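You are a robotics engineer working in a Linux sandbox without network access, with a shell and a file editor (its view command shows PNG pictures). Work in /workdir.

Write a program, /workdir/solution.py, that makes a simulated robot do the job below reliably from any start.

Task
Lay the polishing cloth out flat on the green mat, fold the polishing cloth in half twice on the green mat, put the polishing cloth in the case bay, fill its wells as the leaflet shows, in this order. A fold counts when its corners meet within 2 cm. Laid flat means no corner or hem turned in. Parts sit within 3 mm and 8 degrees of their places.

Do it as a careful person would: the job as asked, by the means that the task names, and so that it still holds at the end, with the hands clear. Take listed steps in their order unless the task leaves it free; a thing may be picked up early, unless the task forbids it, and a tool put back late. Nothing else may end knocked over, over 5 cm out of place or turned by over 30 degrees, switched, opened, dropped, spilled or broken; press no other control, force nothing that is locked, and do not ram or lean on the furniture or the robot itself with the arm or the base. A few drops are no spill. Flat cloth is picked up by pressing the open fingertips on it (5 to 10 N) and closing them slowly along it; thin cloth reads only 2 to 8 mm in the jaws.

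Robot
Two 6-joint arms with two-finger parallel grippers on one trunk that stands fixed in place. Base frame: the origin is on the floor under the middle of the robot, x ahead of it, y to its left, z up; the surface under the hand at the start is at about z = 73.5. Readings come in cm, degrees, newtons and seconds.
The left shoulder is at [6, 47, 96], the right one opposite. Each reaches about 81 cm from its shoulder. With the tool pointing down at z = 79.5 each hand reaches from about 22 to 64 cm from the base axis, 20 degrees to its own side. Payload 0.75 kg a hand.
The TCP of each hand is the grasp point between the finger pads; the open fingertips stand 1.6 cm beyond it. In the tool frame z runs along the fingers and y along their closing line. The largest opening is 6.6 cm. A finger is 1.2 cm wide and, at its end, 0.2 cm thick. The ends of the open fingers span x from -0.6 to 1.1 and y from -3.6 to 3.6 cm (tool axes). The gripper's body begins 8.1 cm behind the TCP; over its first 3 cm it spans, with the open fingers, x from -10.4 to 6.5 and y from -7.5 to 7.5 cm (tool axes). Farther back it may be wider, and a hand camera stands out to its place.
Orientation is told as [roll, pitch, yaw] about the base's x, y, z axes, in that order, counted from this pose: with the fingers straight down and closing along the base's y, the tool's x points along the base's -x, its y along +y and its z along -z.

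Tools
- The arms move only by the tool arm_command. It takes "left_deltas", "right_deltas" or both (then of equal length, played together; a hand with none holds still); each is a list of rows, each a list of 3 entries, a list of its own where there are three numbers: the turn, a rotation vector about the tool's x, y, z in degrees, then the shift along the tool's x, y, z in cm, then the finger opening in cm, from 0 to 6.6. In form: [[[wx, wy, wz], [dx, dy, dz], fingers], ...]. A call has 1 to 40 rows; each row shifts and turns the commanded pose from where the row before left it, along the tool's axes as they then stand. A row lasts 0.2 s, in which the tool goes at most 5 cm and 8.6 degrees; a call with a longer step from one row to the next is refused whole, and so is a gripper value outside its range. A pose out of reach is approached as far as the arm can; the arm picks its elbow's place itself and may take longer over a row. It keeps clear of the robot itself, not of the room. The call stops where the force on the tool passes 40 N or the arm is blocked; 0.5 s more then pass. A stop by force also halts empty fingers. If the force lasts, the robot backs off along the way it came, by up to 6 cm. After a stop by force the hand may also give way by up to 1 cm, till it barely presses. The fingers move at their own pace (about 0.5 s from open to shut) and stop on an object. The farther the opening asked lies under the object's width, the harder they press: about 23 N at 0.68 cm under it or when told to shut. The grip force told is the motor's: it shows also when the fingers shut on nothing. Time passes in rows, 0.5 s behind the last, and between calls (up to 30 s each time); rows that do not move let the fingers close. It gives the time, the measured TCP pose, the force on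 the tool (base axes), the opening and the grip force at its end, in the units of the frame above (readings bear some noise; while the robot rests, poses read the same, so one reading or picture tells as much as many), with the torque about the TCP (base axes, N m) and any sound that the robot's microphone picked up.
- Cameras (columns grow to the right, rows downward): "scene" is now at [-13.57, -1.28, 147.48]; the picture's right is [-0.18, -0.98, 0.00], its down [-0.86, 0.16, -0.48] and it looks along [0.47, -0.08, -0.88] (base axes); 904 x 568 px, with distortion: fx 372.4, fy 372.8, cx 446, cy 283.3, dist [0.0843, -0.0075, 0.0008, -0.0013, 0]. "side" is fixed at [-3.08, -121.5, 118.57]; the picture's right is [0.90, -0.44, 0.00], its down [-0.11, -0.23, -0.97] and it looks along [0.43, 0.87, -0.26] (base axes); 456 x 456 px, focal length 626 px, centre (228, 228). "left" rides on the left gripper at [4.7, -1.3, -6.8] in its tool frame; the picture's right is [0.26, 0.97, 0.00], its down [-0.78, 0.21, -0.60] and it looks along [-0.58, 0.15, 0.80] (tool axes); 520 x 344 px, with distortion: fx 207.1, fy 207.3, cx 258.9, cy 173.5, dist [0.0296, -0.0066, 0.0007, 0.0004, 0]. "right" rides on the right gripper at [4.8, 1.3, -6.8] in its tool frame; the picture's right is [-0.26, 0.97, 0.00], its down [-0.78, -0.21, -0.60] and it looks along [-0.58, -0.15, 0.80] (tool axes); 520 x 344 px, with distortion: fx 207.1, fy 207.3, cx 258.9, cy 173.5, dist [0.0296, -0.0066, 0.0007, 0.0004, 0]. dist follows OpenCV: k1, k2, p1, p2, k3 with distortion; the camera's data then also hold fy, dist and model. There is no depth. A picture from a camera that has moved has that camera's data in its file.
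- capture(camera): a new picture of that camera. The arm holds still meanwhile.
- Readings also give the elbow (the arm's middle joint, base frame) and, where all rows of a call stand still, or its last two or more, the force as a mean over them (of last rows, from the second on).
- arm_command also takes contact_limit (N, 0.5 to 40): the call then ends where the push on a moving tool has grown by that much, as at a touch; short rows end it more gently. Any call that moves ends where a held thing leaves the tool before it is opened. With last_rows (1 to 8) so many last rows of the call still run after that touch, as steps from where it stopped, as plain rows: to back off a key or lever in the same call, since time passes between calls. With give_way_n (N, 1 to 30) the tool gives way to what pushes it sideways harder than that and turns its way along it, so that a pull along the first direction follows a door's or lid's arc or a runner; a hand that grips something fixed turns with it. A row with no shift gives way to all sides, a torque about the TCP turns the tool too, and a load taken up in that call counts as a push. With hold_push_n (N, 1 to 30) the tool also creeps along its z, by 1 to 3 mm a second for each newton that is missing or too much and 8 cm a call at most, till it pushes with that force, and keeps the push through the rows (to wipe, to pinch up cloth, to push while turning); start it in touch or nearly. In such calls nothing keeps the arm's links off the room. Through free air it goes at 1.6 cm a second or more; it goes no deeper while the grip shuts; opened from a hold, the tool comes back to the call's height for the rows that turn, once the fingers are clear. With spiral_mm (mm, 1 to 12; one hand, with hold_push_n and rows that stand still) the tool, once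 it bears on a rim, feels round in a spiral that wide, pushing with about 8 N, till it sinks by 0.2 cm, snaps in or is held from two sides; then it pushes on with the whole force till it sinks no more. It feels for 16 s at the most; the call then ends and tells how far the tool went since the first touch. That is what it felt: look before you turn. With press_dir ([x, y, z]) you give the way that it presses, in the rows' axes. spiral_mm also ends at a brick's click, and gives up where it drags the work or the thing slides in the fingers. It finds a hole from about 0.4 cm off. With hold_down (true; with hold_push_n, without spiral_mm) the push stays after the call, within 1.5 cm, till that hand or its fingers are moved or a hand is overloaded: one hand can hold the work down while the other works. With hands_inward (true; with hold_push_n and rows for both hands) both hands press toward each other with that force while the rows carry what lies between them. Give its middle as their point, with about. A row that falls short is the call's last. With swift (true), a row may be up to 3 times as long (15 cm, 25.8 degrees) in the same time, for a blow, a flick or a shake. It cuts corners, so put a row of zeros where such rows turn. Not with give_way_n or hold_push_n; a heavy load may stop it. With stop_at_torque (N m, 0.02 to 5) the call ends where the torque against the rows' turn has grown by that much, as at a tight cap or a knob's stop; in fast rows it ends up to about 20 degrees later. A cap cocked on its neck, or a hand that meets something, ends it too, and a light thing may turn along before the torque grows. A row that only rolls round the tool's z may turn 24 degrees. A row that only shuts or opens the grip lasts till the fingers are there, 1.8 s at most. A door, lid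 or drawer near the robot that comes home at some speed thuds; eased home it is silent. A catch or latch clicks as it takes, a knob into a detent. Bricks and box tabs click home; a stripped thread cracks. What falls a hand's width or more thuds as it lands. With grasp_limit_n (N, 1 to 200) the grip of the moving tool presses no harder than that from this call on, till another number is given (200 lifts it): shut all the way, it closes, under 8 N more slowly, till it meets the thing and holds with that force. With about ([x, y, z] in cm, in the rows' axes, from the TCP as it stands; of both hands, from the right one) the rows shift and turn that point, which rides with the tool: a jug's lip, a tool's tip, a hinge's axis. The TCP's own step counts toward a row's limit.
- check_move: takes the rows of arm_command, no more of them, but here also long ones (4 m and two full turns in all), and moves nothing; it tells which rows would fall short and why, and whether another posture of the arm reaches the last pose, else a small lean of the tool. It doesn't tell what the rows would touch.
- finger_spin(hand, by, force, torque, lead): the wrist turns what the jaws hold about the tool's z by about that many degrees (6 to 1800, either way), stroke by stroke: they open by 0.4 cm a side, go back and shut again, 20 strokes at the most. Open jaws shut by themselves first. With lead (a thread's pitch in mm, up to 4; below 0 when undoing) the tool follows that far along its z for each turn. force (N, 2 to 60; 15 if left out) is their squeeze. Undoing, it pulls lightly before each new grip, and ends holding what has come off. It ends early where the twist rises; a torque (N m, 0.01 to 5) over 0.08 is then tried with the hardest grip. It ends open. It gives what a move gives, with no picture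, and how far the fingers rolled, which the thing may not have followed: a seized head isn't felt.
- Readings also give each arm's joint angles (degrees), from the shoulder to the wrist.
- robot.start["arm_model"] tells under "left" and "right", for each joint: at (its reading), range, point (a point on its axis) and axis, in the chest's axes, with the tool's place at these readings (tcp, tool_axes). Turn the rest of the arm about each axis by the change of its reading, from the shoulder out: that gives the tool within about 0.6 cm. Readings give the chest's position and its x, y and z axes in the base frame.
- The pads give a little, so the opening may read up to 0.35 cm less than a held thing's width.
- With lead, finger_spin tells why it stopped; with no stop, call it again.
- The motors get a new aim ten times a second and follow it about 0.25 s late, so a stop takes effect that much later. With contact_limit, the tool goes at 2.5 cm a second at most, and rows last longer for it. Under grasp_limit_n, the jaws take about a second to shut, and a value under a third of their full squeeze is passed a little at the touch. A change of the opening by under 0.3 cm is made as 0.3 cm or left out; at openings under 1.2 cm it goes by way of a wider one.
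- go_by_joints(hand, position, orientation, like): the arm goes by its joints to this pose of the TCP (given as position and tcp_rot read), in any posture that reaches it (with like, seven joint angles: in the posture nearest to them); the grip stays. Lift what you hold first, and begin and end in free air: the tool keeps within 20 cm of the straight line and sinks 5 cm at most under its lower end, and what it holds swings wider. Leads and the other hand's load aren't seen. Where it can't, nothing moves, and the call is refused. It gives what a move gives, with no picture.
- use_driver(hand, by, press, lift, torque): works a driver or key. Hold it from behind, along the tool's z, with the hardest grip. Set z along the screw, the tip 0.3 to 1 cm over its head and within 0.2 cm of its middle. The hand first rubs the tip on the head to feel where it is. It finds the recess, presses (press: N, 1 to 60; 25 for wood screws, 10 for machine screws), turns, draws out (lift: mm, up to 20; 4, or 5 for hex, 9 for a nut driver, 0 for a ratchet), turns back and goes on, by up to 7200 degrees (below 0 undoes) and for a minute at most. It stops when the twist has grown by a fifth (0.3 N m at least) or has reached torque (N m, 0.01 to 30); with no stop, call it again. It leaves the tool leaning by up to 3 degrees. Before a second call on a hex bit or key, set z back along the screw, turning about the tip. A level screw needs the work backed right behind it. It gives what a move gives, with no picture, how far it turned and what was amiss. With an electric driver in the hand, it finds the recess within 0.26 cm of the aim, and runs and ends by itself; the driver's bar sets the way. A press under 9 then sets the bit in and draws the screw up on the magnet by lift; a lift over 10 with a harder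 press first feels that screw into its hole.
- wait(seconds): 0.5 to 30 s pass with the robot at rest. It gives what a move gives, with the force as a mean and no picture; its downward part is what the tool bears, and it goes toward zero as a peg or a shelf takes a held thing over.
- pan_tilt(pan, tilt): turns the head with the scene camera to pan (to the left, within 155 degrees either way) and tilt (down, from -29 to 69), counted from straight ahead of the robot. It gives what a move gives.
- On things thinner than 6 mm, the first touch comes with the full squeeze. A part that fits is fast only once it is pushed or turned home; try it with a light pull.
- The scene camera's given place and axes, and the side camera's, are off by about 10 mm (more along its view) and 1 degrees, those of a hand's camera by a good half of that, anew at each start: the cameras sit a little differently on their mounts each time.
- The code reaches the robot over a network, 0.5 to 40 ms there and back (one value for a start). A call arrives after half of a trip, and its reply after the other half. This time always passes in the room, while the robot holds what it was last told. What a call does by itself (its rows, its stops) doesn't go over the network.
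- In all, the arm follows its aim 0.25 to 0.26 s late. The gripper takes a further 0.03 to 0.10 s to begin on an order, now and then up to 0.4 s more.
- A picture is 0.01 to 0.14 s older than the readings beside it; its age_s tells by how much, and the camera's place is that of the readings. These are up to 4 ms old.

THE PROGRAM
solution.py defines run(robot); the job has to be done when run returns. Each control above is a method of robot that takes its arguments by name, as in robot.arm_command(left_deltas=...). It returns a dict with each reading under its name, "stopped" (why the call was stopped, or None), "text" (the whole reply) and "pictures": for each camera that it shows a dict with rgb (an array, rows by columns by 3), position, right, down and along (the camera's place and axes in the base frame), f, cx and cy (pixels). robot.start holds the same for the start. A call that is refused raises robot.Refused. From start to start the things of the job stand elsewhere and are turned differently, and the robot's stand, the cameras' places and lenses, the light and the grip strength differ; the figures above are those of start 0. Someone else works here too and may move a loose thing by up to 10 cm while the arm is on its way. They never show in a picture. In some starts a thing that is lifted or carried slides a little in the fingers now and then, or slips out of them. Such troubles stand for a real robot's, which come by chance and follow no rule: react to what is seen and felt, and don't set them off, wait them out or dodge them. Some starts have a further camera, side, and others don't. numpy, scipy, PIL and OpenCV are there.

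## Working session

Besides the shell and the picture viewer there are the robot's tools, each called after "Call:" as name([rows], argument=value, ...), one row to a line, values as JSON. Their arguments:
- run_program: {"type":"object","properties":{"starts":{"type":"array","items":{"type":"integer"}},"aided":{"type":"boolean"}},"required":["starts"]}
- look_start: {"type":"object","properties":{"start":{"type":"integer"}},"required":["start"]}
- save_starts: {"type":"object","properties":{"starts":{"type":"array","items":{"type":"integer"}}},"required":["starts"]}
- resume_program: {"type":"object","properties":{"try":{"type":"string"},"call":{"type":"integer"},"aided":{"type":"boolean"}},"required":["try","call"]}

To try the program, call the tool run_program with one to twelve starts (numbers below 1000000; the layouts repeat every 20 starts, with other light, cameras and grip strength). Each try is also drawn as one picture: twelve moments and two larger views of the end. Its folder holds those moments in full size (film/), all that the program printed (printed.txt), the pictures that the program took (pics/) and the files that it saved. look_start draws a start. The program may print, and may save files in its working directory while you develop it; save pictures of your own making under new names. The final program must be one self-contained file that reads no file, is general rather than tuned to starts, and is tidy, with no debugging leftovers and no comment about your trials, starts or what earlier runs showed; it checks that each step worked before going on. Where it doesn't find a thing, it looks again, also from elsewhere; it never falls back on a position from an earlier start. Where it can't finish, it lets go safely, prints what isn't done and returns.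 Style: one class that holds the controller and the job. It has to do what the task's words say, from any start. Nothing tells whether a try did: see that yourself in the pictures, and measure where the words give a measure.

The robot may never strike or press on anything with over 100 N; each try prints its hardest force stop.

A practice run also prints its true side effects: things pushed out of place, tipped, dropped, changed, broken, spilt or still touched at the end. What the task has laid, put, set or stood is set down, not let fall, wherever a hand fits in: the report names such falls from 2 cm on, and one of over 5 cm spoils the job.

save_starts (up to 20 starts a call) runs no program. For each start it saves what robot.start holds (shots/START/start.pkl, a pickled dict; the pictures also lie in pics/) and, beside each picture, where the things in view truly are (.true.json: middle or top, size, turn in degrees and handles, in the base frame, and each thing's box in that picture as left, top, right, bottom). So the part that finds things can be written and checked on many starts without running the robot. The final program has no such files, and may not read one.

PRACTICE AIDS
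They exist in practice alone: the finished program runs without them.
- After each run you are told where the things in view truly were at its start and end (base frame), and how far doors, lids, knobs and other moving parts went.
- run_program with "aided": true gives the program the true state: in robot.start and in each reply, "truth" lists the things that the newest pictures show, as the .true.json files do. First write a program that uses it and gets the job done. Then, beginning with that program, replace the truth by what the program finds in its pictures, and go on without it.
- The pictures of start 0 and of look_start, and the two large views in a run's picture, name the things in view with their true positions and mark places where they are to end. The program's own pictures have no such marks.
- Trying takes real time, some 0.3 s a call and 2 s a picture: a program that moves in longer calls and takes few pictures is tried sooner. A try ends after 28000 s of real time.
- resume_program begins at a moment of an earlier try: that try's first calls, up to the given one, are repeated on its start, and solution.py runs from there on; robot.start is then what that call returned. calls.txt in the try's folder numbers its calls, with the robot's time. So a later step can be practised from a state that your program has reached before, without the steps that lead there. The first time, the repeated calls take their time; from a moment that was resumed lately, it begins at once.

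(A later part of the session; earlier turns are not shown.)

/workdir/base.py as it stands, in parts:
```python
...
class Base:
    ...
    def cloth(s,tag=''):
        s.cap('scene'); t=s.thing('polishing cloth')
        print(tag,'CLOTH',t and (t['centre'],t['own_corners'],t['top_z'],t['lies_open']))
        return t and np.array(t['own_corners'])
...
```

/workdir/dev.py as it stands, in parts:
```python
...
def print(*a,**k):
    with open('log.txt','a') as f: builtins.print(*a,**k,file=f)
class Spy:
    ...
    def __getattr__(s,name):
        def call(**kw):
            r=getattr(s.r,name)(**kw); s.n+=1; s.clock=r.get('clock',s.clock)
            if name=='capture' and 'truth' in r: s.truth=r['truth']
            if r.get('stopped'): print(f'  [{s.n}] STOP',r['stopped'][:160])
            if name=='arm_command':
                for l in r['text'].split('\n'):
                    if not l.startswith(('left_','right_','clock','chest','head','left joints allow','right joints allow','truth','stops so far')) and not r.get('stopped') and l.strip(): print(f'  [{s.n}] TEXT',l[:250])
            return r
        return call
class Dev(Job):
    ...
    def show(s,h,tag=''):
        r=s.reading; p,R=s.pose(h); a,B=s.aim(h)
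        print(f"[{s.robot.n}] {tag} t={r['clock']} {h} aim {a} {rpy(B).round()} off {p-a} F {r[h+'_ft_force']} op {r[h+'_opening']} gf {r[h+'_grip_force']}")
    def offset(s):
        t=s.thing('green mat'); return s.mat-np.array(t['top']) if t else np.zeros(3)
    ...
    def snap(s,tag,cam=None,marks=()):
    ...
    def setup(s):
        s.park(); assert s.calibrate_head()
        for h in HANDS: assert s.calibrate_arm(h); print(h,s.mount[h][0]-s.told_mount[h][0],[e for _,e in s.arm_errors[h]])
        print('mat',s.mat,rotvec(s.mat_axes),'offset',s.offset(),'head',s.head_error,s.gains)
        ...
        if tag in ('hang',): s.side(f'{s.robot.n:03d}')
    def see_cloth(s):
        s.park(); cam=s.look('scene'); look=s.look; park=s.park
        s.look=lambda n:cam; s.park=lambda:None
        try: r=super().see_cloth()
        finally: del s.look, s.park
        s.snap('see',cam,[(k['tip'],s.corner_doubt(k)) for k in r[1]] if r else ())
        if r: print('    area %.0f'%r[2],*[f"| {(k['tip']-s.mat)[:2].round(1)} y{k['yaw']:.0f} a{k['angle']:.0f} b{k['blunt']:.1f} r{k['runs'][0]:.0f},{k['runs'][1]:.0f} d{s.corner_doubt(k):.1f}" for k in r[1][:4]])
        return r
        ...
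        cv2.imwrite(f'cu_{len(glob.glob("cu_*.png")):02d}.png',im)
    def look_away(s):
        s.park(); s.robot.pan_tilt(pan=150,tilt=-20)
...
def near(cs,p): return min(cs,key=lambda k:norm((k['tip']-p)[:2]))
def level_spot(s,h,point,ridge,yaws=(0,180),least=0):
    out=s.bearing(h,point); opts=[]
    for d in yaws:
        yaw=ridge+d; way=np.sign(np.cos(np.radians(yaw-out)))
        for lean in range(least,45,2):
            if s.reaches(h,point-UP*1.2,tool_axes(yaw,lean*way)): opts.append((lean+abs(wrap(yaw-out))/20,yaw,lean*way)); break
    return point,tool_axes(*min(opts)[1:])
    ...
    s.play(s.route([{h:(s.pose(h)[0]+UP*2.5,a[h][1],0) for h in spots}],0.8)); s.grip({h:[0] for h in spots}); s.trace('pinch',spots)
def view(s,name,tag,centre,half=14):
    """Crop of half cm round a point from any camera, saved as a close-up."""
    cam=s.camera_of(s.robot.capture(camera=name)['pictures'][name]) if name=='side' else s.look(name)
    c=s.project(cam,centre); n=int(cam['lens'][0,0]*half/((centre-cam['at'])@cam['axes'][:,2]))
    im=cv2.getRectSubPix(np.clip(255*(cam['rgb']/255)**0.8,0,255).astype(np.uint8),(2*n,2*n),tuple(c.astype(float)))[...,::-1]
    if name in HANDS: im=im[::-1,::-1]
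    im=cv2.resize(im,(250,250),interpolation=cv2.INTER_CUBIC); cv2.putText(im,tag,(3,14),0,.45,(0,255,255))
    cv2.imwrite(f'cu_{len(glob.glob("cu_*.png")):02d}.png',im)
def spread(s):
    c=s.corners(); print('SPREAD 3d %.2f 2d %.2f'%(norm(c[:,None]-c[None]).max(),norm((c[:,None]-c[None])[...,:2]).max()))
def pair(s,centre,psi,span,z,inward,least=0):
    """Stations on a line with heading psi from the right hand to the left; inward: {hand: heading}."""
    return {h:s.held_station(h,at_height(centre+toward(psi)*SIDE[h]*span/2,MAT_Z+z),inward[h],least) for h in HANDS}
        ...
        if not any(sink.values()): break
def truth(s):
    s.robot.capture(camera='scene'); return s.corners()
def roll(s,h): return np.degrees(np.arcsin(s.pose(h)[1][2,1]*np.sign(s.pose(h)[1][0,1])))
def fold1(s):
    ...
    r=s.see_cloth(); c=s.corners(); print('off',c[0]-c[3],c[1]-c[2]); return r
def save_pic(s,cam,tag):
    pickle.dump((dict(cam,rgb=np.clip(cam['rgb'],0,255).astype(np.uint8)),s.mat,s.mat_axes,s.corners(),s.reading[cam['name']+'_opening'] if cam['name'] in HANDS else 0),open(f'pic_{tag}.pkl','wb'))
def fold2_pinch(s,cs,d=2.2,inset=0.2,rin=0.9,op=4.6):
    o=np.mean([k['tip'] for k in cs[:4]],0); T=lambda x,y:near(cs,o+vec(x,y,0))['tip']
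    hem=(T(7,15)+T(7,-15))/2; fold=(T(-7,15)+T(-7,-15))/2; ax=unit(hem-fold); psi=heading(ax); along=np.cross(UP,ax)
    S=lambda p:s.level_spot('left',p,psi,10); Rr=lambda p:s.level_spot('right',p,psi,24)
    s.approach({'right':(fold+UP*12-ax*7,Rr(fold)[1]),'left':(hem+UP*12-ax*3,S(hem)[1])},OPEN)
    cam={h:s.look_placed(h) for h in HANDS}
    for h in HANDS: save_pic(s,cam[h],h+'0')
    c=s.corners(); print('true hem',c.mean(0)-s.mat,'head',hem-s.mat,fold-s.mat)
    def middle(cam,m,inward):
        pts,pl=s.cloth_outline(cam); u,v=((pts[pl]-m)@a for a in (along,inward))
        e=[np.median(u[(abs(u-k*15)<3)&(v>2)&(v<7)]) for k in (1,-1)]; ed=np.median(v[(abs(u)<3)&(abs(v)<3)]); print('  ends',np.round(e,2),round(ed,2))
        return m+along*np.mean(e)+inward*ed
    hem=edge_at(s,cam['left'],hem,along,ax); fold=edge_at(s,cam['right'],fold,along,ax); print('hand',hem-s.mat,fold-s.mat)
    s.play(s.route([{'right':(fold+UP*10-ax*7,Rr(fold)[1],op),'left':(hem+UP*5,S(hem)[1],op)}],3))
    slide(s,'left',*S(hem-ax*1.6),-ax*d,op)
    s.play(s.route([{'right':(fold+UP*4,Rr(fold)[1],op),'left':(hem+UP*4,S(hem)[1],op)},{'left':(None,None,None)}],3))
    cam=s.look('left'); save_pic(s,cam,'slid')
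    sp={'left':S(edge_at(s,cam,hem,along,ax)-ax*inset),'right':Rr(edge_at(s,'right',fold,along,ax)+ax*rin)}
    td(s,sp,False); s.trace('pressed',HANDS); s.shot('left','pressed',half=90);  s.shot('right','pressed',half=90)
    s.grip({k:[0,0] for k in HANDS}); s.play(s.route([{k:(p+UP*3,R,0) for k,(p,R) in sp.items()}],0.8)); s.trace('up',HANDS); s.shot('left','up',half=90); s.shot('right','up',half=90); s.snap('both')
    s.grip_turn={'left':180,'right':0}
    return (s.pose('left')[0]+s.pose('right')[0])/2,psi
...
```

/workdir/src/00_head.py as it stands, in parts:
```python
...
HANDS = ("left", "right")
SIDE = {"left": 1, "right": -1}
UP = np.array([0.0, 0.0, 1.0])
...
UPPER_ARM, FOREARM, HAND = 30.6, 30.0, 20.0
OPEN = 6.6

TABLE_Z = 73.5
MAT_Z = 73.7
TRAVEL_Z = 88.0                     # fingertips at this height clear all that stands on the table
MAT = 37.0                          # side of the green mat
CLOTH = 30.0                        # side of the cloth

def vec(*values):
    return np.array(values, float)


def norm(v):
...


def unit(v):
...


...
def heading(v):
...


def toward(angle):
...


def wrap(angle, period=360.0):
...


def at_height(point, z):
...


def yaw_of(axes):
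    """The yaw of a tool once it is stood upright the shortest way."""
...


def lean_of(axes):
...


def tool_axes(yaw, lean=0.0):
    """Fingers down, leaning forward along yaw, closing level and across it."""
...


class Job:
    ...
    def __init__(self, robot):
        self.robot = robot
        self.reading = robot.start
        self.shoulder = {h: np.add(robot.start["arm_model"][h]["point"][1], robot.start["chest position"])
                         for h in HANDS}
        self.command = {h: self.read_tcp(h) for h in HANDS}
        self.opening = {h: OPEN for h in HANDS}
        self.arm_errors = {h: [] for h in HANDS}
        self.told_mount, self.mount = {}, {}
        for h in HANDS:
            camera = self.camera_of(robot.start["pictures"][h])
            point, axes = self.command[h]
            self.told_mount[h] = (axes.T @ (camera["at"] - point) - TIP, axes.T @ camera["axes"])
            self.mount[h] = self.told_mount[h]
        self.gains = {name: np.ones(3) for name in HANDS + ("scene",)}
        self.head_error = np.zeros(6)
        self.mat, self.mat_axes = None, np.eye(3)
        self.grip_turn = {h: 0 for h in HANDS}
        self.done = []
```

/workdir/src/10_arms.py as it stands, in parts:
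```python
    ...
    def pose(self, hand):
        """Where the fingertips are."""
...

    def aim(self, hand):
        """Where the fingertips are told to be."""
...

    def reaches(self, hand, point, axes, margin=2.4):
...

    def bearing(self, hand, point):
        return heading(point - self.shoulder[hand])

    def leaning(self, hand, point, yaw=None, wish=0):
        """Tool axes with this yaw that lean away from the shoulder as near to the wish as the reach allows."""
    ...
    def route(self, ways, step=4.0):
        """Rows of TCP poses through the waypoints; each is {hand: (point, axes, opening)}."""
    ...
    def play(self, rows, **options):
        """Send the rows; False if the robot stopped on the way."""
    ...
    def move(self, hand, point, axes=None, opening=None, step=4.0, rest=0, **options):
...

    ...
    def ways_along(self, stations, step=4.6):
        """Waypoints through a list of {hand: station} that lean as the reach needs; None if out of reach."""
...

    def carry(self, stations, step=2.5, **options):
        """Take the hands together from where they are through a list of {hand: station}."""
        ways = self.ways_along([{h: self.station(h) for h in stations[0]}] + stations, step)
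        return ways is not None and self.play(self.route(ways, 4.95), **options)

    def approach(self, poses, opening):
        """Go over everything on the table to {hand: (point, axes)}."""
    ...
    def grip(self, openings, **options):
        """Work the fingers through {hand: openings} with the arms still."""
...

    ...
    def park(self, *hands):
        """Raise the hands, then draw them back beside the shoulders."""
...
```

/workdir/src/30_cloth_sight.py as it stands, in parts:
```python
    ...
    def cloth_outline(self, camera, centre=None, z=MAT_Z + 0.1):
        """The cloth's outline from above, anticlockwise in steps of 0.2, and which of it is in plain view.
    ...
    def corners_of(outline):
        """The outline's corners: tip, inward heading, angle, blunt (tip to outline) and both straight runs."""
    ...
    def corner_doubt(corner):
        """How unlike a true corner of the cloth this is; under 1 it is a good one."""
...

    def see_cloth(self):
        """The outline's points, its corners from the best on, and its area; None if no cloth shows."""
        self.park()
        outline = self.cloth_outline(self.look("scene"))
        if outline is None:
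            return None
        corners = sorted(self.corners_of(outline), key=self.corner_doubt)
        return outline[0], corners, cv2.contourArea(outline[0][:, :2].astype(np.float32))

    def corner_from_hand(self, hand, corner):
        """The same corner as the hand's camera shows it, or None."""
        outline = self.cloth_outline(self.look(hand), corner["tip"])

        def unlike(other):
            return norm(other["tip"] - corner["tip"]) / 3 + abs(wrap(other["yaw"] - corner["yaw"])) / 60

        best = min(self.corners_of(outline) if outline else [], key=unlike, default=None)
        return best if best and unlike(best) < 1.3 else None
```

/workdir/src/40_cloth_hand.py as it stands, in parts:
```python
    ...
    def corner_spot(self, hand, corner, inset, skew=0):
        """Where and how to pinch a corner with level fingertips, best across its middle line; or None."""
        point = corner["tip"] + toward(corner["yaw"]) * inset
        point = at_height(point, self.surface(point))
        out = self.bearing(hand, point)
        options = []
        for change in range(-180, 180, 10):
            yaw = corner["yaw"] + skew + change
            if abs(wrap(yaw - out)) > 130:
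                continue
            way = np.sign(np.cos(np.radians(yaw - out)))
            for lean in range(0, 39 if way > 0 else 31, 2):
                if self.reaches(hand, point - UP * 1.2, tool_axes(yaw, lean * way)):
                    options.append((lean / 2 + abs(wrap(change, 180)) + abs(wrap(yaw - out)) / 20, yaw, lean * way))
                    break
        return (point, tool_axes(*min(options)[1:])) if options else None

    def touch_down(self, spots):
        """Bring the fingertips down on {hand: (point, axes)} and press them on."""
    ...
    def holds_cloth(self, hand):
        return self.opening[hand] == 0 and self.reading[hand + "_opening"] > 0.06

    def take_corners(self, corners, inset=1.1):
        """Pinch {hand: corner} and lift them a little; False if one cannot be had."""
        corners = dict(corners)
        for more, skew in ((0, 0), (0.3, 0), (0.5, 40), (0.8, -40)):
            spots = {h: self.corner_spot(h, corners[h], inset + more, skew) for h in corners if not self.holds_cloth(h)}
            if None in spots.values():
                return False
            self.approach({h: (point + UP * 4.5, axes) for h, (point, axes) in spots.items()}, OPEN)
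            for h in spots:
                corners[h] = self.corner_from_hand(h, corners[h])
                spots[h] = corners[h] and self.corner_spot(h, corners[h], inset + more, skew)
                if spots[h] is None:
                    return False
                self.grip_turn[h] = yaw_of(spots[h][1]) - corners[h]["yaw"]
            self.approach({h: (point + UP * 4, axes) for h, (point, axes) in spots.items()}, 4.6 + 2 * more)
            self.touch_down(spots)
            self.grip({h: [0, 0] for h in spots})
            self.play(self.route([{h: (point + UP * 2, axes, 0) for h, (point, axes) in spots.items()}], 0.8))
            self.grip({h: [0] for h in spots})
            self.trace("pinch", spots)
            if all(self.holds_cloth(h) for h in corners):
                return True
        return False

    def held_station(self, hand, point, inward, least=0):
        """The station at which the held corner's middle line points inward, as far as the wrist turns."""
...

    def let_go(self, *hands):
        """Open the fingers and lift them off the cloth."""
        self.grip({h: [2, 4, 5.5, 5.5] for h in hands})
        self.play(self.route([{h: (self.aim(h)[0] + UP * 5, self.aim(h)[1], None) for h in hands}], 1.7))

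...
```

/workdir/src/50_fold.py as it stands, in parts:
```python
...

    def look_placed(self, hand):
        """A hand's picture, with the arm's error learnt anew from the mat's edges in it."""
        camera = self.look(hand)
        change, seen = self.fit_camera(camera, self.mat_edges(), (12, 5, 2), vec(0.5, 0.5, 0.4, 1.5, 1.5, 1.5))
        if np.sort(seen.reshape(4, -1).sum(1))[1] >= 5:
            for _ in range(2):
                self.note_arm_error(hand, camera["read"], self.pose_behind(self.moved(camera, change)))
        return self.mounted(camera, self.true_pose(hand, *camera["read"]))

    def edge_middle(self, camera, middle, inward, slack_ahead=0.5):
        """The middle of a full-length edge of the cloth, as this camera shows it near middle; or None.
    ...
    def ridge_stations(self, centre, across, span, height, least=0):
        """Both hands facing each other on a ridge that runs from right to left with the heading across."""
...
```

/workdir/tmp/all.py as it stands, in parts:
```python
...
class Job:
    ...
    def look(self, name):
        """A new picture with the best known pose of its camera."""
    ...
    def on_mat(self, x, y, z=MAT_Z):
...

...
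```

View /workdir/tmp/m.png

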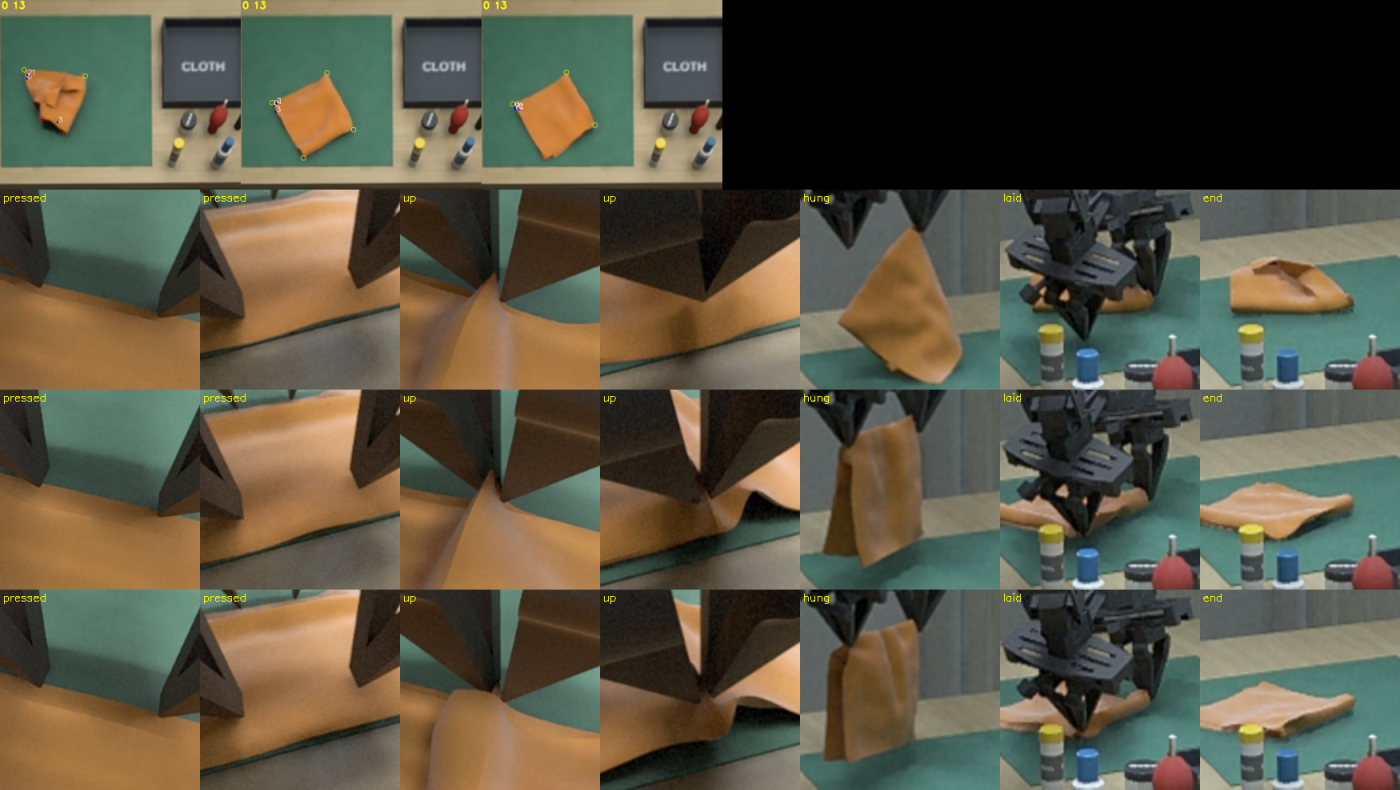

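```bash
cd /workdir; python3 - <<'E'
s=open('src/00_head.py').read()
s=s.replace('''OPEN = 6.6
''','''OPEN = 6.6
BODY = np.array([                   # boxes round the gripper, in tool axes from the fingertips
    [[-3.4, -7.5, -10.1], [2.6, 7.5, -6.6]],
    [[-10.8, -2.5, -14.6], [2.6, 2.5, -9.7]],
    [[2.6, -3.5, -11.0], [6.3, 3.5, -7.9]],
    [[-4.5, -4.5, -23.0], [4.5, 4.5, -10.0]]])
''')
s=s.replace('''        self.done = []
''','''        self.let_go_at = []
        self.obstacles = {}
        self.done = []
''')
open('src/00_head.py','w').write(s)
s=open('src/10_arms.py').read()
s=s.replace('''    def bearing(self''','''    def clearance(self, point, axes, opening=OPEN, ignore=()):
        """How far the gripper stays from all that stands on the table."""
        balls = [np.r_[foot + UP * z, radius] for name, (foot, radius, height) in self.obstacles.items()
                 if name not in ignore for z in np.linspace(0.5, height - radius / 2, 8)]
        if not balls:
            return np.inf
        balls = np.array(balls)
        fingers = np.array([[[-half, opening / 2, top], [half, opening / 2 + thick, top + 1.65]]
                            for half, thick, top in ((1.1, 0.9, -1.65), (1.6, 1.6, -3.3), (2.1, 2.3, -4.95), (2.6, 3, -6.6))])
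        boxes = np.concatenate([BODY, fingers])
        local = (balls[:, :3] - point) @ axes
        local[:, 1] = np.abs(local[:, 1])
        outside = np.maximum(np.maximum(boxes[:, :1] - local, local - boxes[:, 1:]), 0)
        return (norm(outside) - balls[:, 3]).min()

    def bearing(self''')
s=s.replace('''    def carry(self''','''    def room_along(self, stations):
        """The least clearance on the way through these stations; far below zero if they are out of reach."""
        ways = self.ways_along(stations[:1] + stations)
        return -99 if ways is None else min(self.clearance(*way[h][:2], 3) for way in ways for h in way)

    def carry(self''')
open('src/10_arms.py','w').write(s)

s=open('src/30_cloth_sight.py').read()
a=s.index('    def see_cloth'); b=s.index('    def corner_from_hand')
s=s[:a]+'''    def see_cloth(self):
        """The cloth's outline, corners (the best first), area and enclosing box; None if it does not show."""
        self.park()
        outline = self.cloth_outline(self.look("scene"))
        if outline is None:
            return None
        flat = outline[0][:, :2].astype(np.float32)
        box = cv2.minAreaRect(flat)
        return {"outline": outline[0], "corners": sorted(self.corners_of(outline), key=self.corner_doubt),
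                "area": cv2.contourArea(flat), "sides": sorted(box[1]),
                "box": np.array([at_height(p, MAT_Z) for p in cv2.boxPoints(box)])}

    def box_corner(self, sight, way):
        """The cloth's corner that lies farthest along the heading way; its doubt is high if it is amiss."""
        ideal = max(sight["box"], key=lambda p: p @ toward(way))
        corner = min(sight["corners"], key=lambda c: norm(c["tip"] - ideal), default=None)
        if corner is None or norm(corner["tip"] - ideal) > 4:
            return {"tip": ideal, "yaw": way + 180, "blunt": 4, "angle": 90, "runs": (0, 0)}
        return corner

    def overhang(self, sight):
        return np.abs((sight["outline"] - self.mat) @ self.mat_axes)[:, :2].max() - MAT / 2

'''+s[b:]
open('src/30_cloth_sight.py','w').write(s)

s=open('src/40_cloth_hand.py').read()
s=s.replace('''                    options.append((lean / 2 + abs(wrap(change, 180)) + abs(wrap(yaw - out)) / 20, yaw, lean * way))
                    break
        return (point, tool_axes(*min(options)[1:])) if options else None''','''                    if self.clearance(point, tool_axes(yaw, lean * way)) > 0.8:
                        options.append((lean / 2 + abs(wrap(change, 180)) + abs(wrap(yaw - out)) / 20, yaw, lean * way))
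                    break
        return (point, tool_axes(*min(options)[1:])) if options else None''')
s=s.replace('''        return self.opening[hand] == 0 and self.reading[hand + "_opening"] > 0.06
''','''        return self.opening[hand] == 0 and self.reading[hand + "_opening"] > 0.06

    def pinch(self, spots):
        """Press the open fingers on {hand: (point, axes)}, shut them and lift a little; True if all hold."""
        self.touch_down(spots)
        self.grip({h: [0, 0] for h in spots})
        self.play(self.route([{h: (point + UP * 2.6, axes, 0) for h, (point, axes) in spots.items()}], 0.8))
        self.grip({h: [0] for h in spots})
        self.trace("pinch", spots)
        return all(self.holds_cloth(h) for h in spots)
''')
a=s.index('            self.touch_down(spots)\n            self.grip({h: [0, 0]'); b=s.index('            if all(self.holds_cloth(h) for h in corners)')
s=s[:a]+'            self.pinch(spots)\n'+s[b:]
a=s.index('    def let_go')
s=s[:a]+'''    def let_go(self, *hands, opening=5.5):
        """Open the fingers and lift them off the cloth."""
        self.let_go_at = [self.pose(h)[0] for h in hands if self.holds_cloth(h)]
        self.grip({h: np.minimum([2, 4, 5.5, 5.5], opening) for h in hands})
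        self.play(self.route([{h: (self.aim(h)[0] + UP * 6, self.aim(h)[1], None) for h in hands}], 1.7))

    def put_down(self):
        """Lower whatever the hands still hold of the cloth toward the mat's middle, and let go."""
        holding = [h for h in HANDS if self.holds_cloth(h)]
        if len(holding) == 1 and self.pose(holding[0])[0][2] > MAT_Z + 6:
            hand = holding[0]
            self.park(*(h for h in HANDS if h != hand))
            _, yaw, _ = self.station(hand)
            self.carry([{hand: (vec(self.mat[0] - 8, self.mat[1] / 2, MAT_Z + 1), yaw, 0)}])
        elif holding:
            self.carry([{h: (at_height(point, MAT_Z + 1), yaw, lean)
                         for h, (point, yaw, lean) in zip(holding, map(self.station, holding))}], 1.5)
        if holding:
            self.let_go(*holding)

    def hand_gap(self):
        return norm(self.pose("left")[0] - self.pose("right")[0])

    def draw_taut(self, stations_at, span, most):
        """Part the hands till the cloth between them holds them back; gives the span that it allows."""
        for span in np.arange(span, most, 0.7):
            if not self.carry([stations_at(span)], 1) or span - self.hand_gap() > 1.9:
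                break
        return self.hand_gap() - 0.3

    def trace(self, tag, hands):
        pass
'''
open('src/40_cloth_hand.py','w').write(s)
E
cat > src/45_flat.py <<'E'

    # ----------------------------------------------------- laying it out flat

    def is_flat(self, sight, doubt=1.3):
        corners = [self.box_corner(sight, way) for way in (45, 135, 225, 315)]
        return (sight["area"] > 826 and self.overhang(sight) < 0.4 and abs(wrap(corners[0]["yaw"] + 135)) < 25
                and max(map(self.corner_doubt, corners)) < doubt)

    def own_doubt(self, corner):
        """Like corner_doubt, but a corner that a hand has just let go of is trusted, however it is bent."""
        known = any(norm((corner["tip"] - point)[:2]) < 3.2 for point in self.let_go_at)
        return min(self.corner_doubt(corner), 1.0 if known else np.inf)

    def hem_to_take(self, sight):
        """Two corners that look like the ends of one hem, and the side on which the cloth lies; or None."""
        corners = [c for c in sight["corners"] if self.own_doubt(c) < 2.6]
        within = {h: [c for c in corners if self.corner_spot(h, c, 1.1)] for h in HANDS}
        options = []
        for left in within["left"]:
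            for right in within["right"]:
                hem = left["tip"] - right["tip"]
                if not 22 < norm(hem) < 31.5 or abs(wrap(heading(hem) - 90)) > 75:
                    continue
                line = right["tip"] + hem * np.linspace(0.1, 0.9, 9)[:, None]
                astray = norm(line[:, None] - sight["outline"]).min(1).max()
                way = -np.sign(np.cross(hem, sight["outline"].mean(0) - right["tip"])[2])
                cost = self.own_doubt(left) + self.own_doubt(right) + astray / 2 + max(0, 27 - norm(hem)) / 3
                options.append((cost - 0.7 * way, {"left": left, "right": right}, way))
        best = min(options, key=lambda option: option[0], default=None)
        return best[1:] if best and best[0] < 5 else None

    def draw_out(self, sight, inset=1.1, corner=None):
        """Draw the cloth across the mat by one corner, which straightens the hems that meet there."""
        goal = vec(np.clip(self.mat[0] - 13, 34, 39), np.clip(self.mat[1] - 12, -5, 4), MAT_Z)

        def cost(option):
            hand, c = option
            return (self.corner_doubt(c) + abs(wrap(heading(c["tip"] - goal) - c["yaw"])) / 100
                    + (c["tip"][0] - goal[0]) / 30 + (hand == "right"))

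        options = [(h, c) for c in ([corner] if corner else sight["corners"]) for h in HANDS
                   if self.corner_spot(h, c, inset)]
        if not options:
            return
        hand, corner = min(options, key=cost)
        self.trace("draw out %s" % (corner["tip"] - self.mat), [])
        if not self.take_corners({hand: corner}, inset):
            return
        start, yaw, _ = self.station(hand)
        if norm(start - goal) < 20 or inset > 2 or hand == "right":
            top = vec(goal[0] + 8, goal[1] + (24 if hand == "left" else 10), MAT_Z + 34)
            self.carry([{hand: (start + UP * 6, yaw, 0)}, {hand: (top, yaw, 30)}])
            start = top
        back = heading(start - goal)
        self.carry([{hand: self.held_station(hand, at_height(goal + toward(back) * gap, z), back)}
                    for gap, z in ((6, MAT_Z + 3), (2.5, MAT_Z + 0.8), (0, MAT_Z + 0.3))])
        self.trace("dragged", [hand])

    def hem_stations(self, x, y, height, span, way, least=0):
        """Both hands on a hem that lies across at x, with the cloth toward way (1 ahead, -1 behind)."""
        return {h: self.held_station(h, vec(x, y + SIDE[h] * span / 2, MAT_Z + height), -SIDE[h] * (90 - 45 * way),
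                                     least) for h in HANDS}

    def laying_line(self):
        """The y at which to lay the cloth: within reach of both hands, its corners clear of the parts."""
        def cost(y):
            corner = {"tip": vec(self.mat[0] - 15.5, y - 15.5, MAT_Z), "yaw": 45}
            spot = self.corner_spot("right", corner, 1.1)
            return abs(y - 3) + (50 if spot is None else abs(wrap(yaw_of(spot[1]) - 45, 180)) / 5)

        return min(self.mat[1] + np.arange(-2, 2.6, 0.5), key=cost)

    def lay_out(self, corners, way):
        """Hang the cloth from two corners, swing its lower hem out and draw the rest flat behind it."""
        y, height = self.laying_line(), CLOTH + 2.5
        if not self.take_corners(corners):
            return
        start, end, run = (self.mat[0] + 15, self.mat[0] - 15.5, 12) if way > 0 else (self.mat[0] - 20, self.mat[0] + 11, 9)
        while self.ways_along([self.hem_stations(start, y, height, CLOTH - 2, way)] * 2) is None:
            start -= 0.5 * way
        x = start - way * run
        lifted = {h: (point + UP * 4, yaw, lean) for h, (point, yaw, lean) in zip(HANDS, map(self.station, HANDS))}
        gap = np.clip(self.hand_gap(), 20, 24)
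        if not (self.carry([lifted, self.hem_stations(x, y, CLOTH - 7, gap, way, 25)], 3.5)
                and self.carry([self.hem_stations(x, y, CLOTH + 3, 25, way, 25)], 1.4)):
            return
        span = self.draw_taut(lambda span: self.hem_stations(x, y, CLOTH + 3, span, way, 25), 25.7, 34) - 0.2
        self.trace("hang %.1f" % span, HANDS)
        if not all(self.holds_cloth(h) for h in HANDS):
            return
        span = min(span, CLOTH - 1)
        while self.ways_along([self.hem_stations(end, y, 0.3, span, way)] * 2) is None:
            end += 0.5 * way
        farthest = self.ways_along([self.hem_stations(start, y, height, CLOTH - 2, way)] * 2)[0]
        lean = max(25, *(lean_of(axes) for _, axes, _ in farthest.values()))
        self.carry([self.hem_stations(x, y, height, span, way, lean)], 1)
        self.carry([self.hem_stations(start + (end - start) * part, y, z, span, way, lean * (1 - part))
                    for part, z in ((0, height), (0.8, 6), (0.93, 1.5), (1, 0.3))], 4.6)
        self.trace("laid", HANDS)
        if all(self.holds_cloth(h) and self.pose(h)[0][2] < MAT_Z + 3 for h in HANDS):
            self.let_go(*HANDS)

    def lay_flat(self):
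        """Lay the cloth out till it is seen to lie flat on the mat; gives that sight, or None."""
        laid = 0
        for attempt in range(12):
            sight = self.see_cloth()
            if sight is None:
                return None
            if self.is_flat(sight, 1.3 if attempt < 6 else 2.2):
                return sight
            hem = self.hem_to_take(sight) if laid < 4 or sight["area"] > 760 else None
            laid = laid + 1 if hem else 0
            if hem:
                self.lay_out(*hem)
            else:
                self.draw_out(sight)
            self.put_down()
        return None
E
python3 - <<'E'
s=open('/workdir/src/50_fold.py').read()
a=s.index('    def level_spot'); b=s.index('    def look_placed')
s=s[:a]+'''    def level_spot(self, hand, point, yaw, least=0, skew=0):
        """A pose on the mat with level fingertips, or None.

        It leans along its yaw as the reach needs, and turns up to skew away from the shoulder where that helps.
        """
        options = []
        for change in np.arange(0, skew + 1, 10):
            turned = yaw + change * np.sign(wrap(self.bearing(hand, point) - yaw))
            for lean in range(least, 43, 2):
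                spot = at_height(point, MAT_Z + 0.1 + 0.49 * np.sin(np.radians(lean))), tool_axes(turned, lean)
                if self.reaches(hand, spot[0] - UP * 1.2, spot[1]):
                    if self.clearance(*spot, 4.8) > 0.6:
                        options.append((lean + change, spot))
                    break
        return min(options, key=lambda option: option[0])[1] if options else None

'''+s[b:]
s+='''
    def edge_near(self, camera, point, inward):
        """The point moved along inward onto the cloth's edge, as this camera shows it; or None."""
        outline = self.cloth_outline(camera, point)
        if outline is None:
            return None
        u, v = ((outline[0][outline[1]] - point) @ axis for axis in (np.cross(UP, inward), inward))
        near = v[(abs(u) < 3) & (abs(v) < 2.5)]
        return point + inward * np.median(near) if len(near) >= 8 else None

    def ridge_path(self, end, across, span, way, least):
        """The stations that hang a doubled cloth up by its ridge, swing it out and lay it, the ridge at end."""
        return [self.ridge_stations(end - toward(way) * back, across, span, height, least)
                for back, height in ((13, 17), (19, 15.5), (11, 8.3), (5, 3.5), (0, 1.2))]

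    def strip_spots(self, hem, fold):
        """Where the hands take the once folded cloth: the left one at the hems, the right one near the fold."""
        across = unit(hem - fold)
        left = self.level_spot("left", hem, heading(across), 10)
        if left is None:
            return None
        least = min(40, 2 * round(lean_of(left[1]) / 2) + 14)
        right = self.level_spot("right", fold + across * 2.1, heading(across), least, 30)
        return right and {"left": left, "right": right}

    def fold_once(self, sight):
        """Lift the flat cloth by the middles of its side hems and lay it down doubled; True if it was laid."""
        middles = {h: (self.box_corner(sight, 45 * SIDE[h])["tip"] + self.box_corner(sight, 135 * SIDE[h])["tip"]) / 2
                   for h in HANDS}
        across = unit(middles["left"] - middles["right"])
        inward = {h: -across * SIDE[h] for h in HANDS}
        self.approach({h: (p + UP * 14, self.leaning(h, p + UP * 14, heading(inward[h]))) for h, p in middles.items()}, OPEN)
        spots = {}
        for h in HANDS:
            middle = self.edge_middle(self.look_placed(h), middles[h], inward[h], 0.1)
            self.trace("middle %s %s" % (middles[h] - self.mat, middle is not None and middle - self.mat), [])
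            spots[h] = None if middle is None else self.level_spot(h, middle + inward[h] * 1.1, heading(inward[h]), 0, 30)
            if spots[h] is None:
                return False
            self.grip_turn[h] = 0
        self.approach({h: (point + UP * 4, axes) for h, (point, axes) in spots.items()}, 4.8)
        if not self.pinch(spots):
            return False
        span, centre = self.hand_gap(), (spots["left"][0] + spots["right"][0]) / 2

        def path(end, span):
            stations = self.ridge_path(end, 90, span, 180, 20)
            return stations[:-1] + [self.ridge_stations(end, 90, span, 1.0)]

        def cost(end):
            spots = self.strip_spots(end + vec(14.6, 0, 0), end - vec(0.6, 0, 0))
            if spots is None:
                return 200
            effort = lean_of(spots["left"][1]) + lean_of(spots["right"][1]) / 2 + abs(yaw_of(spots["right"][1]))
            return effort + abs(end[1] - self.mat[1]) + 40 * max(0, 1 - self.room_along(path(end, span + 0.5)))

        end = min((vec(max(self.mat[0] - 16.8, 32), self.mat[1] + y, MAT_Z) for y in np.arange(-3, 3.1)), key=cost)
        self.trace("strip at %s cost %.0f" % (end - self.mat, cost(end)), [])
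        if not self.carry([self.ridge_stations(centre, heading(across), span, z) for z in (8, 17)] + path(end, span)[:1], 1.7):
            return False
        span = self.draw_taut(lambda span: path(end, span)[0], span, span + 6)
        if not (all(self.holds_cloth(h) for h in HANDS) and self.carry(path(end, span)[1:], 3.5)):
            return False
        self.trace("laid", HANDS)
        self.let_go(*HANDS)
        return True

    def slide_back(self, hand, spot, shift):
        """Press the open fingertips on the top layer and slide it by shift."""
        point, axes = spot
        self.touch_down({hand: spot})
        start, way = self.pose(hand)[0], unit(shift)
        for _ in range(12):
            gone = at_height(self.pose(hand)[0] - start, 0)
            rest = norm(shift) - gone @ way
            if rest < 0.15:
                break
            drift = gone - way * (gone @ way)
            self.move(hand, self.aim(hand)[0] + way * np.clip(rest, 0.3, 0.8) - drift * 1.5, step=0.4)
        end = self.pose(hand)[0]
        self.trace("slid %s" % (end - start), [])
        self.play(self.route([{hand: (at_height(end, self.aim(hand)[0][2]), axes, None)},
                              {hand: (end + UP * 3.5, axes, None)}], 0.8))

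    def take_strip(self, sight):
        """Pinch the once folded cloth across its middle; True if both hands hold it."""
        hem, fold = ((self.box_corner(sight, way)["tip"] + self.box_corner(sight, -way)["tip"]) / 2 for way in (45, 135))
        across = unit(hem - fold)
        spots = self.strip_spots(hem, fold)
        if spots is None:
            return False

        def hover(left, right):
            return {h: (place, spots[h][1], 4.6) for h, place in (("left", left), ("right", right))}

        self.approach({h: place[:2] for h, place in hover(hem + UP * 12 - across * 3, fold + UP * 12 - across * 7).items()}, OPEN)
        hem = self.edge_near(self.look_placed("left"), hem, across)
        fold = self.edge_near(self.look_placed("right"), fold, across)
        if hem is None or fold is None:
            return False
        self.play(self.route([hover(hem + UP * 4.5 - across * 1.6, fold + UP * 10 - across * 7)], 3))
        self.slide_back("left", (spots["left"][0] + across * ((hem - spots["left"][0]) @ across - 1.6), spots["left"][1]),
                        -across * self.SLIDE)
        self.play(self.route([hover(hem + UP * 4, fold + UP * 4), {"left": (None, None, None)}], 3))
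        hem, fold = self.edge_near(self.look("left"), hem, across), self.edge_near(self.look("right"), fold, across)
        spots = None if hem is None or fold is None else self.strip_spots(hem - across * self.INSET, fold)
        if spots is None:
            return False
        self.grip_turn = {"left": 180, "right": 0}
        return self.pinch(spots)

    SLIDE, INSET = 1.4, 0.0

    def fold_again(self, sight):
        """Lift the once folded cloth across its middle and lay it down with the new fold toward the case."""
        if not self.take_strip(sight):
            return False
        span = self.hand_gap() - 0.2

        def path(end, across):
            return [dict(station, left=station["left"][:2] + (0,))
                    for station in self.ridge_path(end, across, span, across - 90, 25)]

        def cost(place):
            end, across = place
            square = np.array([end + toward(across) * side + toward(across + 90) * back
                               for side in (-8.7, 6.7) for back in (-0.5, 15.2)])
            if np.abs((square - self.mat) @ self.mat_axes)[:, :2].max() > MAT / 2 - 0.2:
                return np.inf
            spot = self.level_spot("right", end - toward(across), across, 0, 10)
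            room = -99 if spot is None else self.room_along(path(end, across))
            lean = 50 if room < -9 else lean_of(self.leaning("left", *path(end, across)[-1]["left"]))
            return lean / 3 + across / 10 - (end - self.mat) @ vec(0.6, 0.2, 0) + 40 * max(0, 1 - room)

        places = [(self.on_mat(x, y), across) for x in (-3.5, -2, -0.5) for y in range(-13, 3) for across in (30, 45)
                  if abs(self.mat[1] + y - 3) < 6]
        end, across = min(places, key=cost)
        self.trace("square at %s %d cost %.0f" % (end - self.mat, across, cost((end, across))), [])
        lifted = self.play(self.route([{h: (self.aim(h)[0] + UP * 14, self.aim(h)[1], None) for h in HANDS}], 1.5))
        if not (lifted and self.carry(path(end, across)[:1], 1.5) and self.carry(path(end, across)[1:], 3)):
            return False
        self.trace("laid", HANDS)
        self.let_go(*HANDS, opening=2)
        self.fold_heading = across - 90
        return True

    def stow_cloth(self, sight, bay):
        """Pinch the folded cloth's last fold and draw it over the case's rim into the bay."""
        hand = "right"
        ends = [self.box_corner(sight, self.fold_heading + way)["tip"] for way in (45, -45)]
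        middle, yaw = (ends[0] + ends[1]) / 2, heading(ends[0] - ends[1])
        inward = toward(yaw + 90)
        spot = self.level_spot(hand, middle + inward * 0.7, yaw, 0, 10)
        if spot is None:
            return False
        self.approach({hand: (middle + UP * 7, spot[1])}, OPEN)
        for bite in (2.0, 2.4, 2.8):
            middle = self.edge_near(self.look_placed(hand), middle, inward)
            spot = None if middle is None else self.level_spot(hand, middle + inward * (bite - 0.6) / 2, yaw, 0, 10)
            if spot is None:
                return False
            self.approach({hand: (spot[0] + UP * 4.5, spot[1])}, bite + 0.6)
            if self.pinch({hand: spot}):
                break
            self.approach({hand: (middle + UP * 7, spot[1])}, OPEN)
        else:
            return False
        self.grip_turn[hand] = yaw_of(spot[1]) - heading(inward)
        tail, stations = middle + inward * 11, []
        for x, y, z in ((4.5, 14, 4.5), (3.5, 7, 4.5), (1.5, 0, 4.5), (0.6, -4, 3), (0.4, -6, 1.8)):
            point = at_height(bay + vec(x, y, 0), MAT_Z + z)
            while self.leaning(hand, point - UP, None) is None or lean_of(self.leaning(hand, point - UP, None)) > 40:
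                point = point - toward(self.bearing(hand, point)) * 0.5
            tail = point + unit(at_height(tail - point, 0)) * 11
            stations.append({hand: self.held_station(hand, point, heading(tail - point))})
        if not self.carry(stations, 1.5):
            return False
        self.trace("laid", [hand])
        self.let_go(hand, opening=3)
        return True
'''
open('/workdir/src/50_fold.py','w').write(s)
s=open('/workdir/dev.py').read()
a=s.index("        s.snap('see',cam"); b=s.index("        return r\n    def shot")
s=s[:a]+'''        s.snap('see',cam,[(k['tip'],s.corner_doubt(k)) for k in r['corners']] if r else ())
        if r: print('    area %.0f sides %.1f %.1f over %.1f'%(r['area'],*r['sides'],s.overhang(r)),*[f"| {(k['tip']-s.mat)[:2].round(1)} y{k['yaw']:.0f} a{k['angle']:.0f} b{k['blunt']:.1f} r{k['runs'][0]:.0f},{k['runs'][1]:.0f} d{s.corner_doubt(k):.1f}" for k in r['corners'][:4]])
'''+s[b:]
s=s[:s.index('def level_spot(s,h,point,ridge')]+s[s.index('def view(s,name'):s.index('def pair(s,')]+s[s.index('def truth(s)'):s.index('def roll(')]+s[s.index('def save_pic'):s.index('def fold2_pinch')]
s=s.replace("    def look_away(s):",'''    def true_obstacles(s):
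        for i,t in enumerate(s.robot.start['truth']):
            if t['name'] in ('lens spray','dust blower','swab tube','dusting brush','grease pot','colour filter'):
                s.obstacles[i]=(at_height(np.array(t['centre'])+s.offset(),TABLE_Z),t['size'][0]/2,t['size'][2])
    def look_away(s):''')
open('/workdir/dev.py','w').write(s)
E
cat > solution.py <<'E'
import sys; sys.path.insert(0,'/workdir')
from dev import *
from dev import print
def run(robot):
    s=Dev(robot); s.setup(); s.true_obstacles(); print(len(s.obstacles))
    try:
        r=s.lay_flat()
        if not r: return print('RESULT not flat')
        if not s.fold_once(r): s.put_down(); return print('RESULT fold1 failed')
        r=s.see_cloth(); c=s.corners(); d=min(max(norm(c[0]-c[3]),norm(c[1]-c[2])),max(norm(c[0]-c[1]),norm(c[3]-c[2]))); print('RESULT fold1 %.2f'%d)
        if d>2.5: return
        if not s.fold_again(r): s.put_down(); return print('RESULT fold2 failed')
        r=s.see_cloth(); spread(s); view(s,'scene','sq',r['box'].mean(0),12)
        print(s.stow_cloth(r,s.on_mat(5.5,-31)))
        s.park(); s.snap('end'); spread(s); view(s,'scene','end',s.on_mat(5.5,-31),14)
    finally: s.look_away()
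E
python3 -c "import dev"
```

```text
(no output)
```

Call:
run_program(starts=[0,7,14], aided=true)

```text
start 0: the program ran to its end; ended at 245 s after 184 calls; force stops 0; side effects: none; picture: runs/067_start0/film.png
truly, at the start (base frame, cm): polishing cloth middle [51.6, 38.3, 74.9], its own corners [[55.9, 45.3, 72.0], [48.5, 39.7, 73.6], [42.5, 30.1, 73.6], [62.6, 35.6, 73.6]], 27% lying open; green mat top [51.0, 6.0, 73.7], turned -90.0 degrees; case bay top [56.5, -25.0, 73.9], turned -90.0 degrees; lens spray middle [32.7, -27.9, 77.9], turned 76.0 degrees; dust blower middle [41.3, -27.2, 77.9], turned -83.0 degrees; swab tube middle [33.1, -17.2, 77.3], turned -169.0 degrees; dusting brush middle [42.0, -33.4, 77.1], turned -109.0 degrees; grease pot middle [41.3, -20.6, 75.3], turned 159.0 degrees; colour filter middle [36.6, -38.0, 75.1], turned -121.0 degrees; colour filter middle [49.2, -49.6, 75.1], turned 172.0 degrees; optics care case middle [56.5, -30.0, 74.7], turned -90.0 degrees; narrow copper plate middle [37.0, -49.5, 74.9], turned -90.0 degrees; wide copper plate middle [37.0, -54.5, 74.9], turned -90.0 degrees; plate rest middle [37.0, -58.5, 74.1], turned 0.0 degrees; wide copper plate middle [37.0, -61.3, 74.9], turned -90.0 degrees; lower cell frame middle [47.0, -60.0, 74.1], turned -90.0 degrees
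truly, at the end (base frame, cm): polishing cloth middle [55.5, -22.7, 74.3], its own corners [[63.0, -15.6, 74.6], [62.6, -15.7, 74.2], [62.6, -15.9, 74.0], [61.5, -15.5, 74.6]], 25% lying open; green mat top [51.0, 6.0, 73.7], turned -90.0 degrees; case bay top [56.5, -25.0, 73.9], turned -90.0 degrees; lens spray middle [32.7, -27.9, 77.9], turned 76.0 degrees; dust blower middle [41.3, -27.2, 77.9], turned -83.0 degrees; swab tube middle [33.1, -17.2, 77.3], turned -169.0 degrees; dusting brush middle [42.0, -33.4, 77.1], turned -109.0 degrees; grease pot middle [41.3, -20.6, 75.3], turned 159.0 degrees; colour filter middle [36.6, -38.0, 75.1], turned -121.0 degrees; colour filter middle [49.2, -49.6, 75.1], turned 172.0 degrees; narrow copper plate middle [37.0, -49.5, 74.9], turned -90.0 degrees; wide copper plate middle [37.0, -54.5, 74.9], turned -90.0 degrees; plate rest middle [37.0, -58.5, 74.1], turned 0.0 degrees; wide copper plate middle [37.0, -61.3, 74.9], turned -90.0 degrees; narrow copper plate middle [37.0, -66.7, 74.9], turned -90.0 degrees; lower cell frame middle [47.0, -60.0, 74.1], turned -90.0 degrees

start 7: the program ran to its end; ended at 204 s after 153 calls; force stops 0; side effects: none; picture: runs/067_start7/film.png
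truly, at the start (base frame, cm): polishing cloth middle [44.8, 22.6, 75.2], its own corners [[48.9, 28.4, 74.7], [41.8, 24.7, 73.6], [36.3, 14.6, 73.8], [55.6, 21.6, 73.6]], 25% lying open; green mat top [51.0, -4.0, 73.7], turned -90.0 degrees; case bay top [56.5, -35.0, 73.9], turned -90.0 degrees; lens spray middle [33.5, -46.0, 77.9], turned -143.0 degrees; dust blower middle [41.6, -35.1, 77.9], turned -109.0 degrees; swab tube middle [30.6, -26.1, 77.3], turned -20.0 degrees; dusting brush middle [32.9, -50.8, 77.1], turned 14.0 degrees; grease pot middle [36.7, -27.6, 75.3], turned 53.0 degrees; colour filter middle [40.0, -41.1, 75.1], turned -78.0 degrees; colour filter middle [34.5, -39.5, 75.1], turned -114.0 degrees; optics care case middle [56.5, -40.0, 74.7], turned -90.0 degrees; narrow copper plate middle [37.0, -59.5, 74.9], turned -90.0 degrees; wide copper plate middle [37.0, -64.5, 74.9], turned -90.0 degrees; plate rest middle [37.0, -68.5, 74.1], turned 0.0 degrees
truly, at the end (base frame, cm): polishing cloth middle [41.8, -1.6, 74.1], its own corners [[51.0, 9.5, 73.9], [48.2, -15.0, 73.9], [48.3, -15.1, 74.4], [50.1, 10.1, 74.9]], 47% lying open; green mat top [51.0, -4.0, 73.7], turned -90.0 degrees; case bay top [56.5, -35.0, 73.9], turned -90.0 degrees; lens spray middle [33.5, -46.0, 77.9], turned -143.0 degrees; dust blower middle [41.6, -35.1, 77.9], turned -109.0 degrees; swab tube middle [30.6, -26.1, 77.3], turned -20.0 degrees; dusting brush middle [32.9, -50.8, 77.1], turned 14.0 degrees; grease pot middle [36.7, -27.6, 75.3], turned 53.0 degrees; colour filter middle [40.0, -41.1, 75.1], turned -78.0 degrees; colour filter middle [34.5, -39.5, 75.1], turned -114.0 degrees; narrow copper plate middle [37.0, -59.5, 74.9], turned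 -90.0 degrees; wide copper plate middle [37.0, -64.5, 74.9], turned -90.0 degrees; plate rest middle [37.0, -68.5, 74.1], turned 0.0 degrees; wide copper plate middle [37.0, -71.3, 74.9], turned -90.0 degrees

start 14: the program ran to its end; ended at 511 s after 363 calls; force stops 1, the hardest at 45 N; side effects: none; picture: runs/067_start14/film.png
truly, at the start (base frame, cm): polishing cloth middle [50.5, 41.1, 75.2], its own corners [[55.3, 47.3, 74.3], [47.7, 43.9, 73.6], [41.7, 31.7, 73.8], [60.2, 39.8, 73.6]], 26% lying open; green mat top [46.0, 16.0, 73.7], turned -90.0 degrees; case bay top [51.5, -15.0, 73.9], turned -90.0 degrees; lens spray middle [36.8, -15.5, 77.9], turned 145.0 degrees; dust blower middle [30.0, -13.3, 77.9], turned 38.0 degrees; swab tube middle [35.0, -6.5, 77.3], turned -136.0 degrees; dusting brush middle [35.0, -24.1, 77.1], turned -80.0 degrees; grease pot middle [29.6, -20.7, 75.3], turned 160.0 degrees; colour filter middle [29.1, -28.4, 75.1], turned -61.0 degrees; colour filter middle [36.7, -32.0, 75.1], turned 147.0 degrees; optics care case middle [51.5, -20.0, 74.7], turned -90.0 degrees; narrow copper plate middle [32.0, -39.5, 74.9], turned -90.0 degrees; wide copper plate middle [32.0, -44.5, 74.9], turned -90.0 degrees
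truly, at the end (base frame, cm): polishing cloth middle [34.6, 5.6, 75.5], its own corners [[33.5, -0.4, 74.0], [29.0, 6.5, 74.0], [39.7, 5.0, 76.0], [38.3, 2.3, 74.4]], 17% lying open; green mat top [46.0, 16.0, 73.7], turned -90.0 degrees; case bay top [51.5, -15.0, 73.9], turned -90.0 degrees; lens spray middle [36.8, -15.5, 77.9], turned 145.0 degrees; dust blower middle [30.0, -13.3, 77.9], turned 38.0 degrees; swab tube middle [35.0, -6.5, 77.3], turned -136.0 degrees; dusting brush middle [35.0, -24.1, 77.1], turned -80.0 degrees; grease pot middle [29.6, -20.7, 75.3], turned 160.0 degrees; colour filter middle [29.1, -28.4, 75.1], turned -61.0 degrees; colour filter middle [36.7, -32.0, 75.1], turned 147.0 degrees; wide copper plate middle [32.0, -44.5, 74.9], turned -90.0 degrees; wide copper plate middle [32.0, -51.3, 74.9], turned -90.0 degrees; narrow copper plate middle [32.0, -39.5, 74.9], turned -90.0 degrees; plate rest middle [32.0, -48.5, 74.1], turned 0.0 degrees; narrow copper plate middle [32.0, -56.7, 74.9], turned -90.0 degrees; lower cell frame middle [42.0, -50.0, 74.1], turned -90.0 degrees
```

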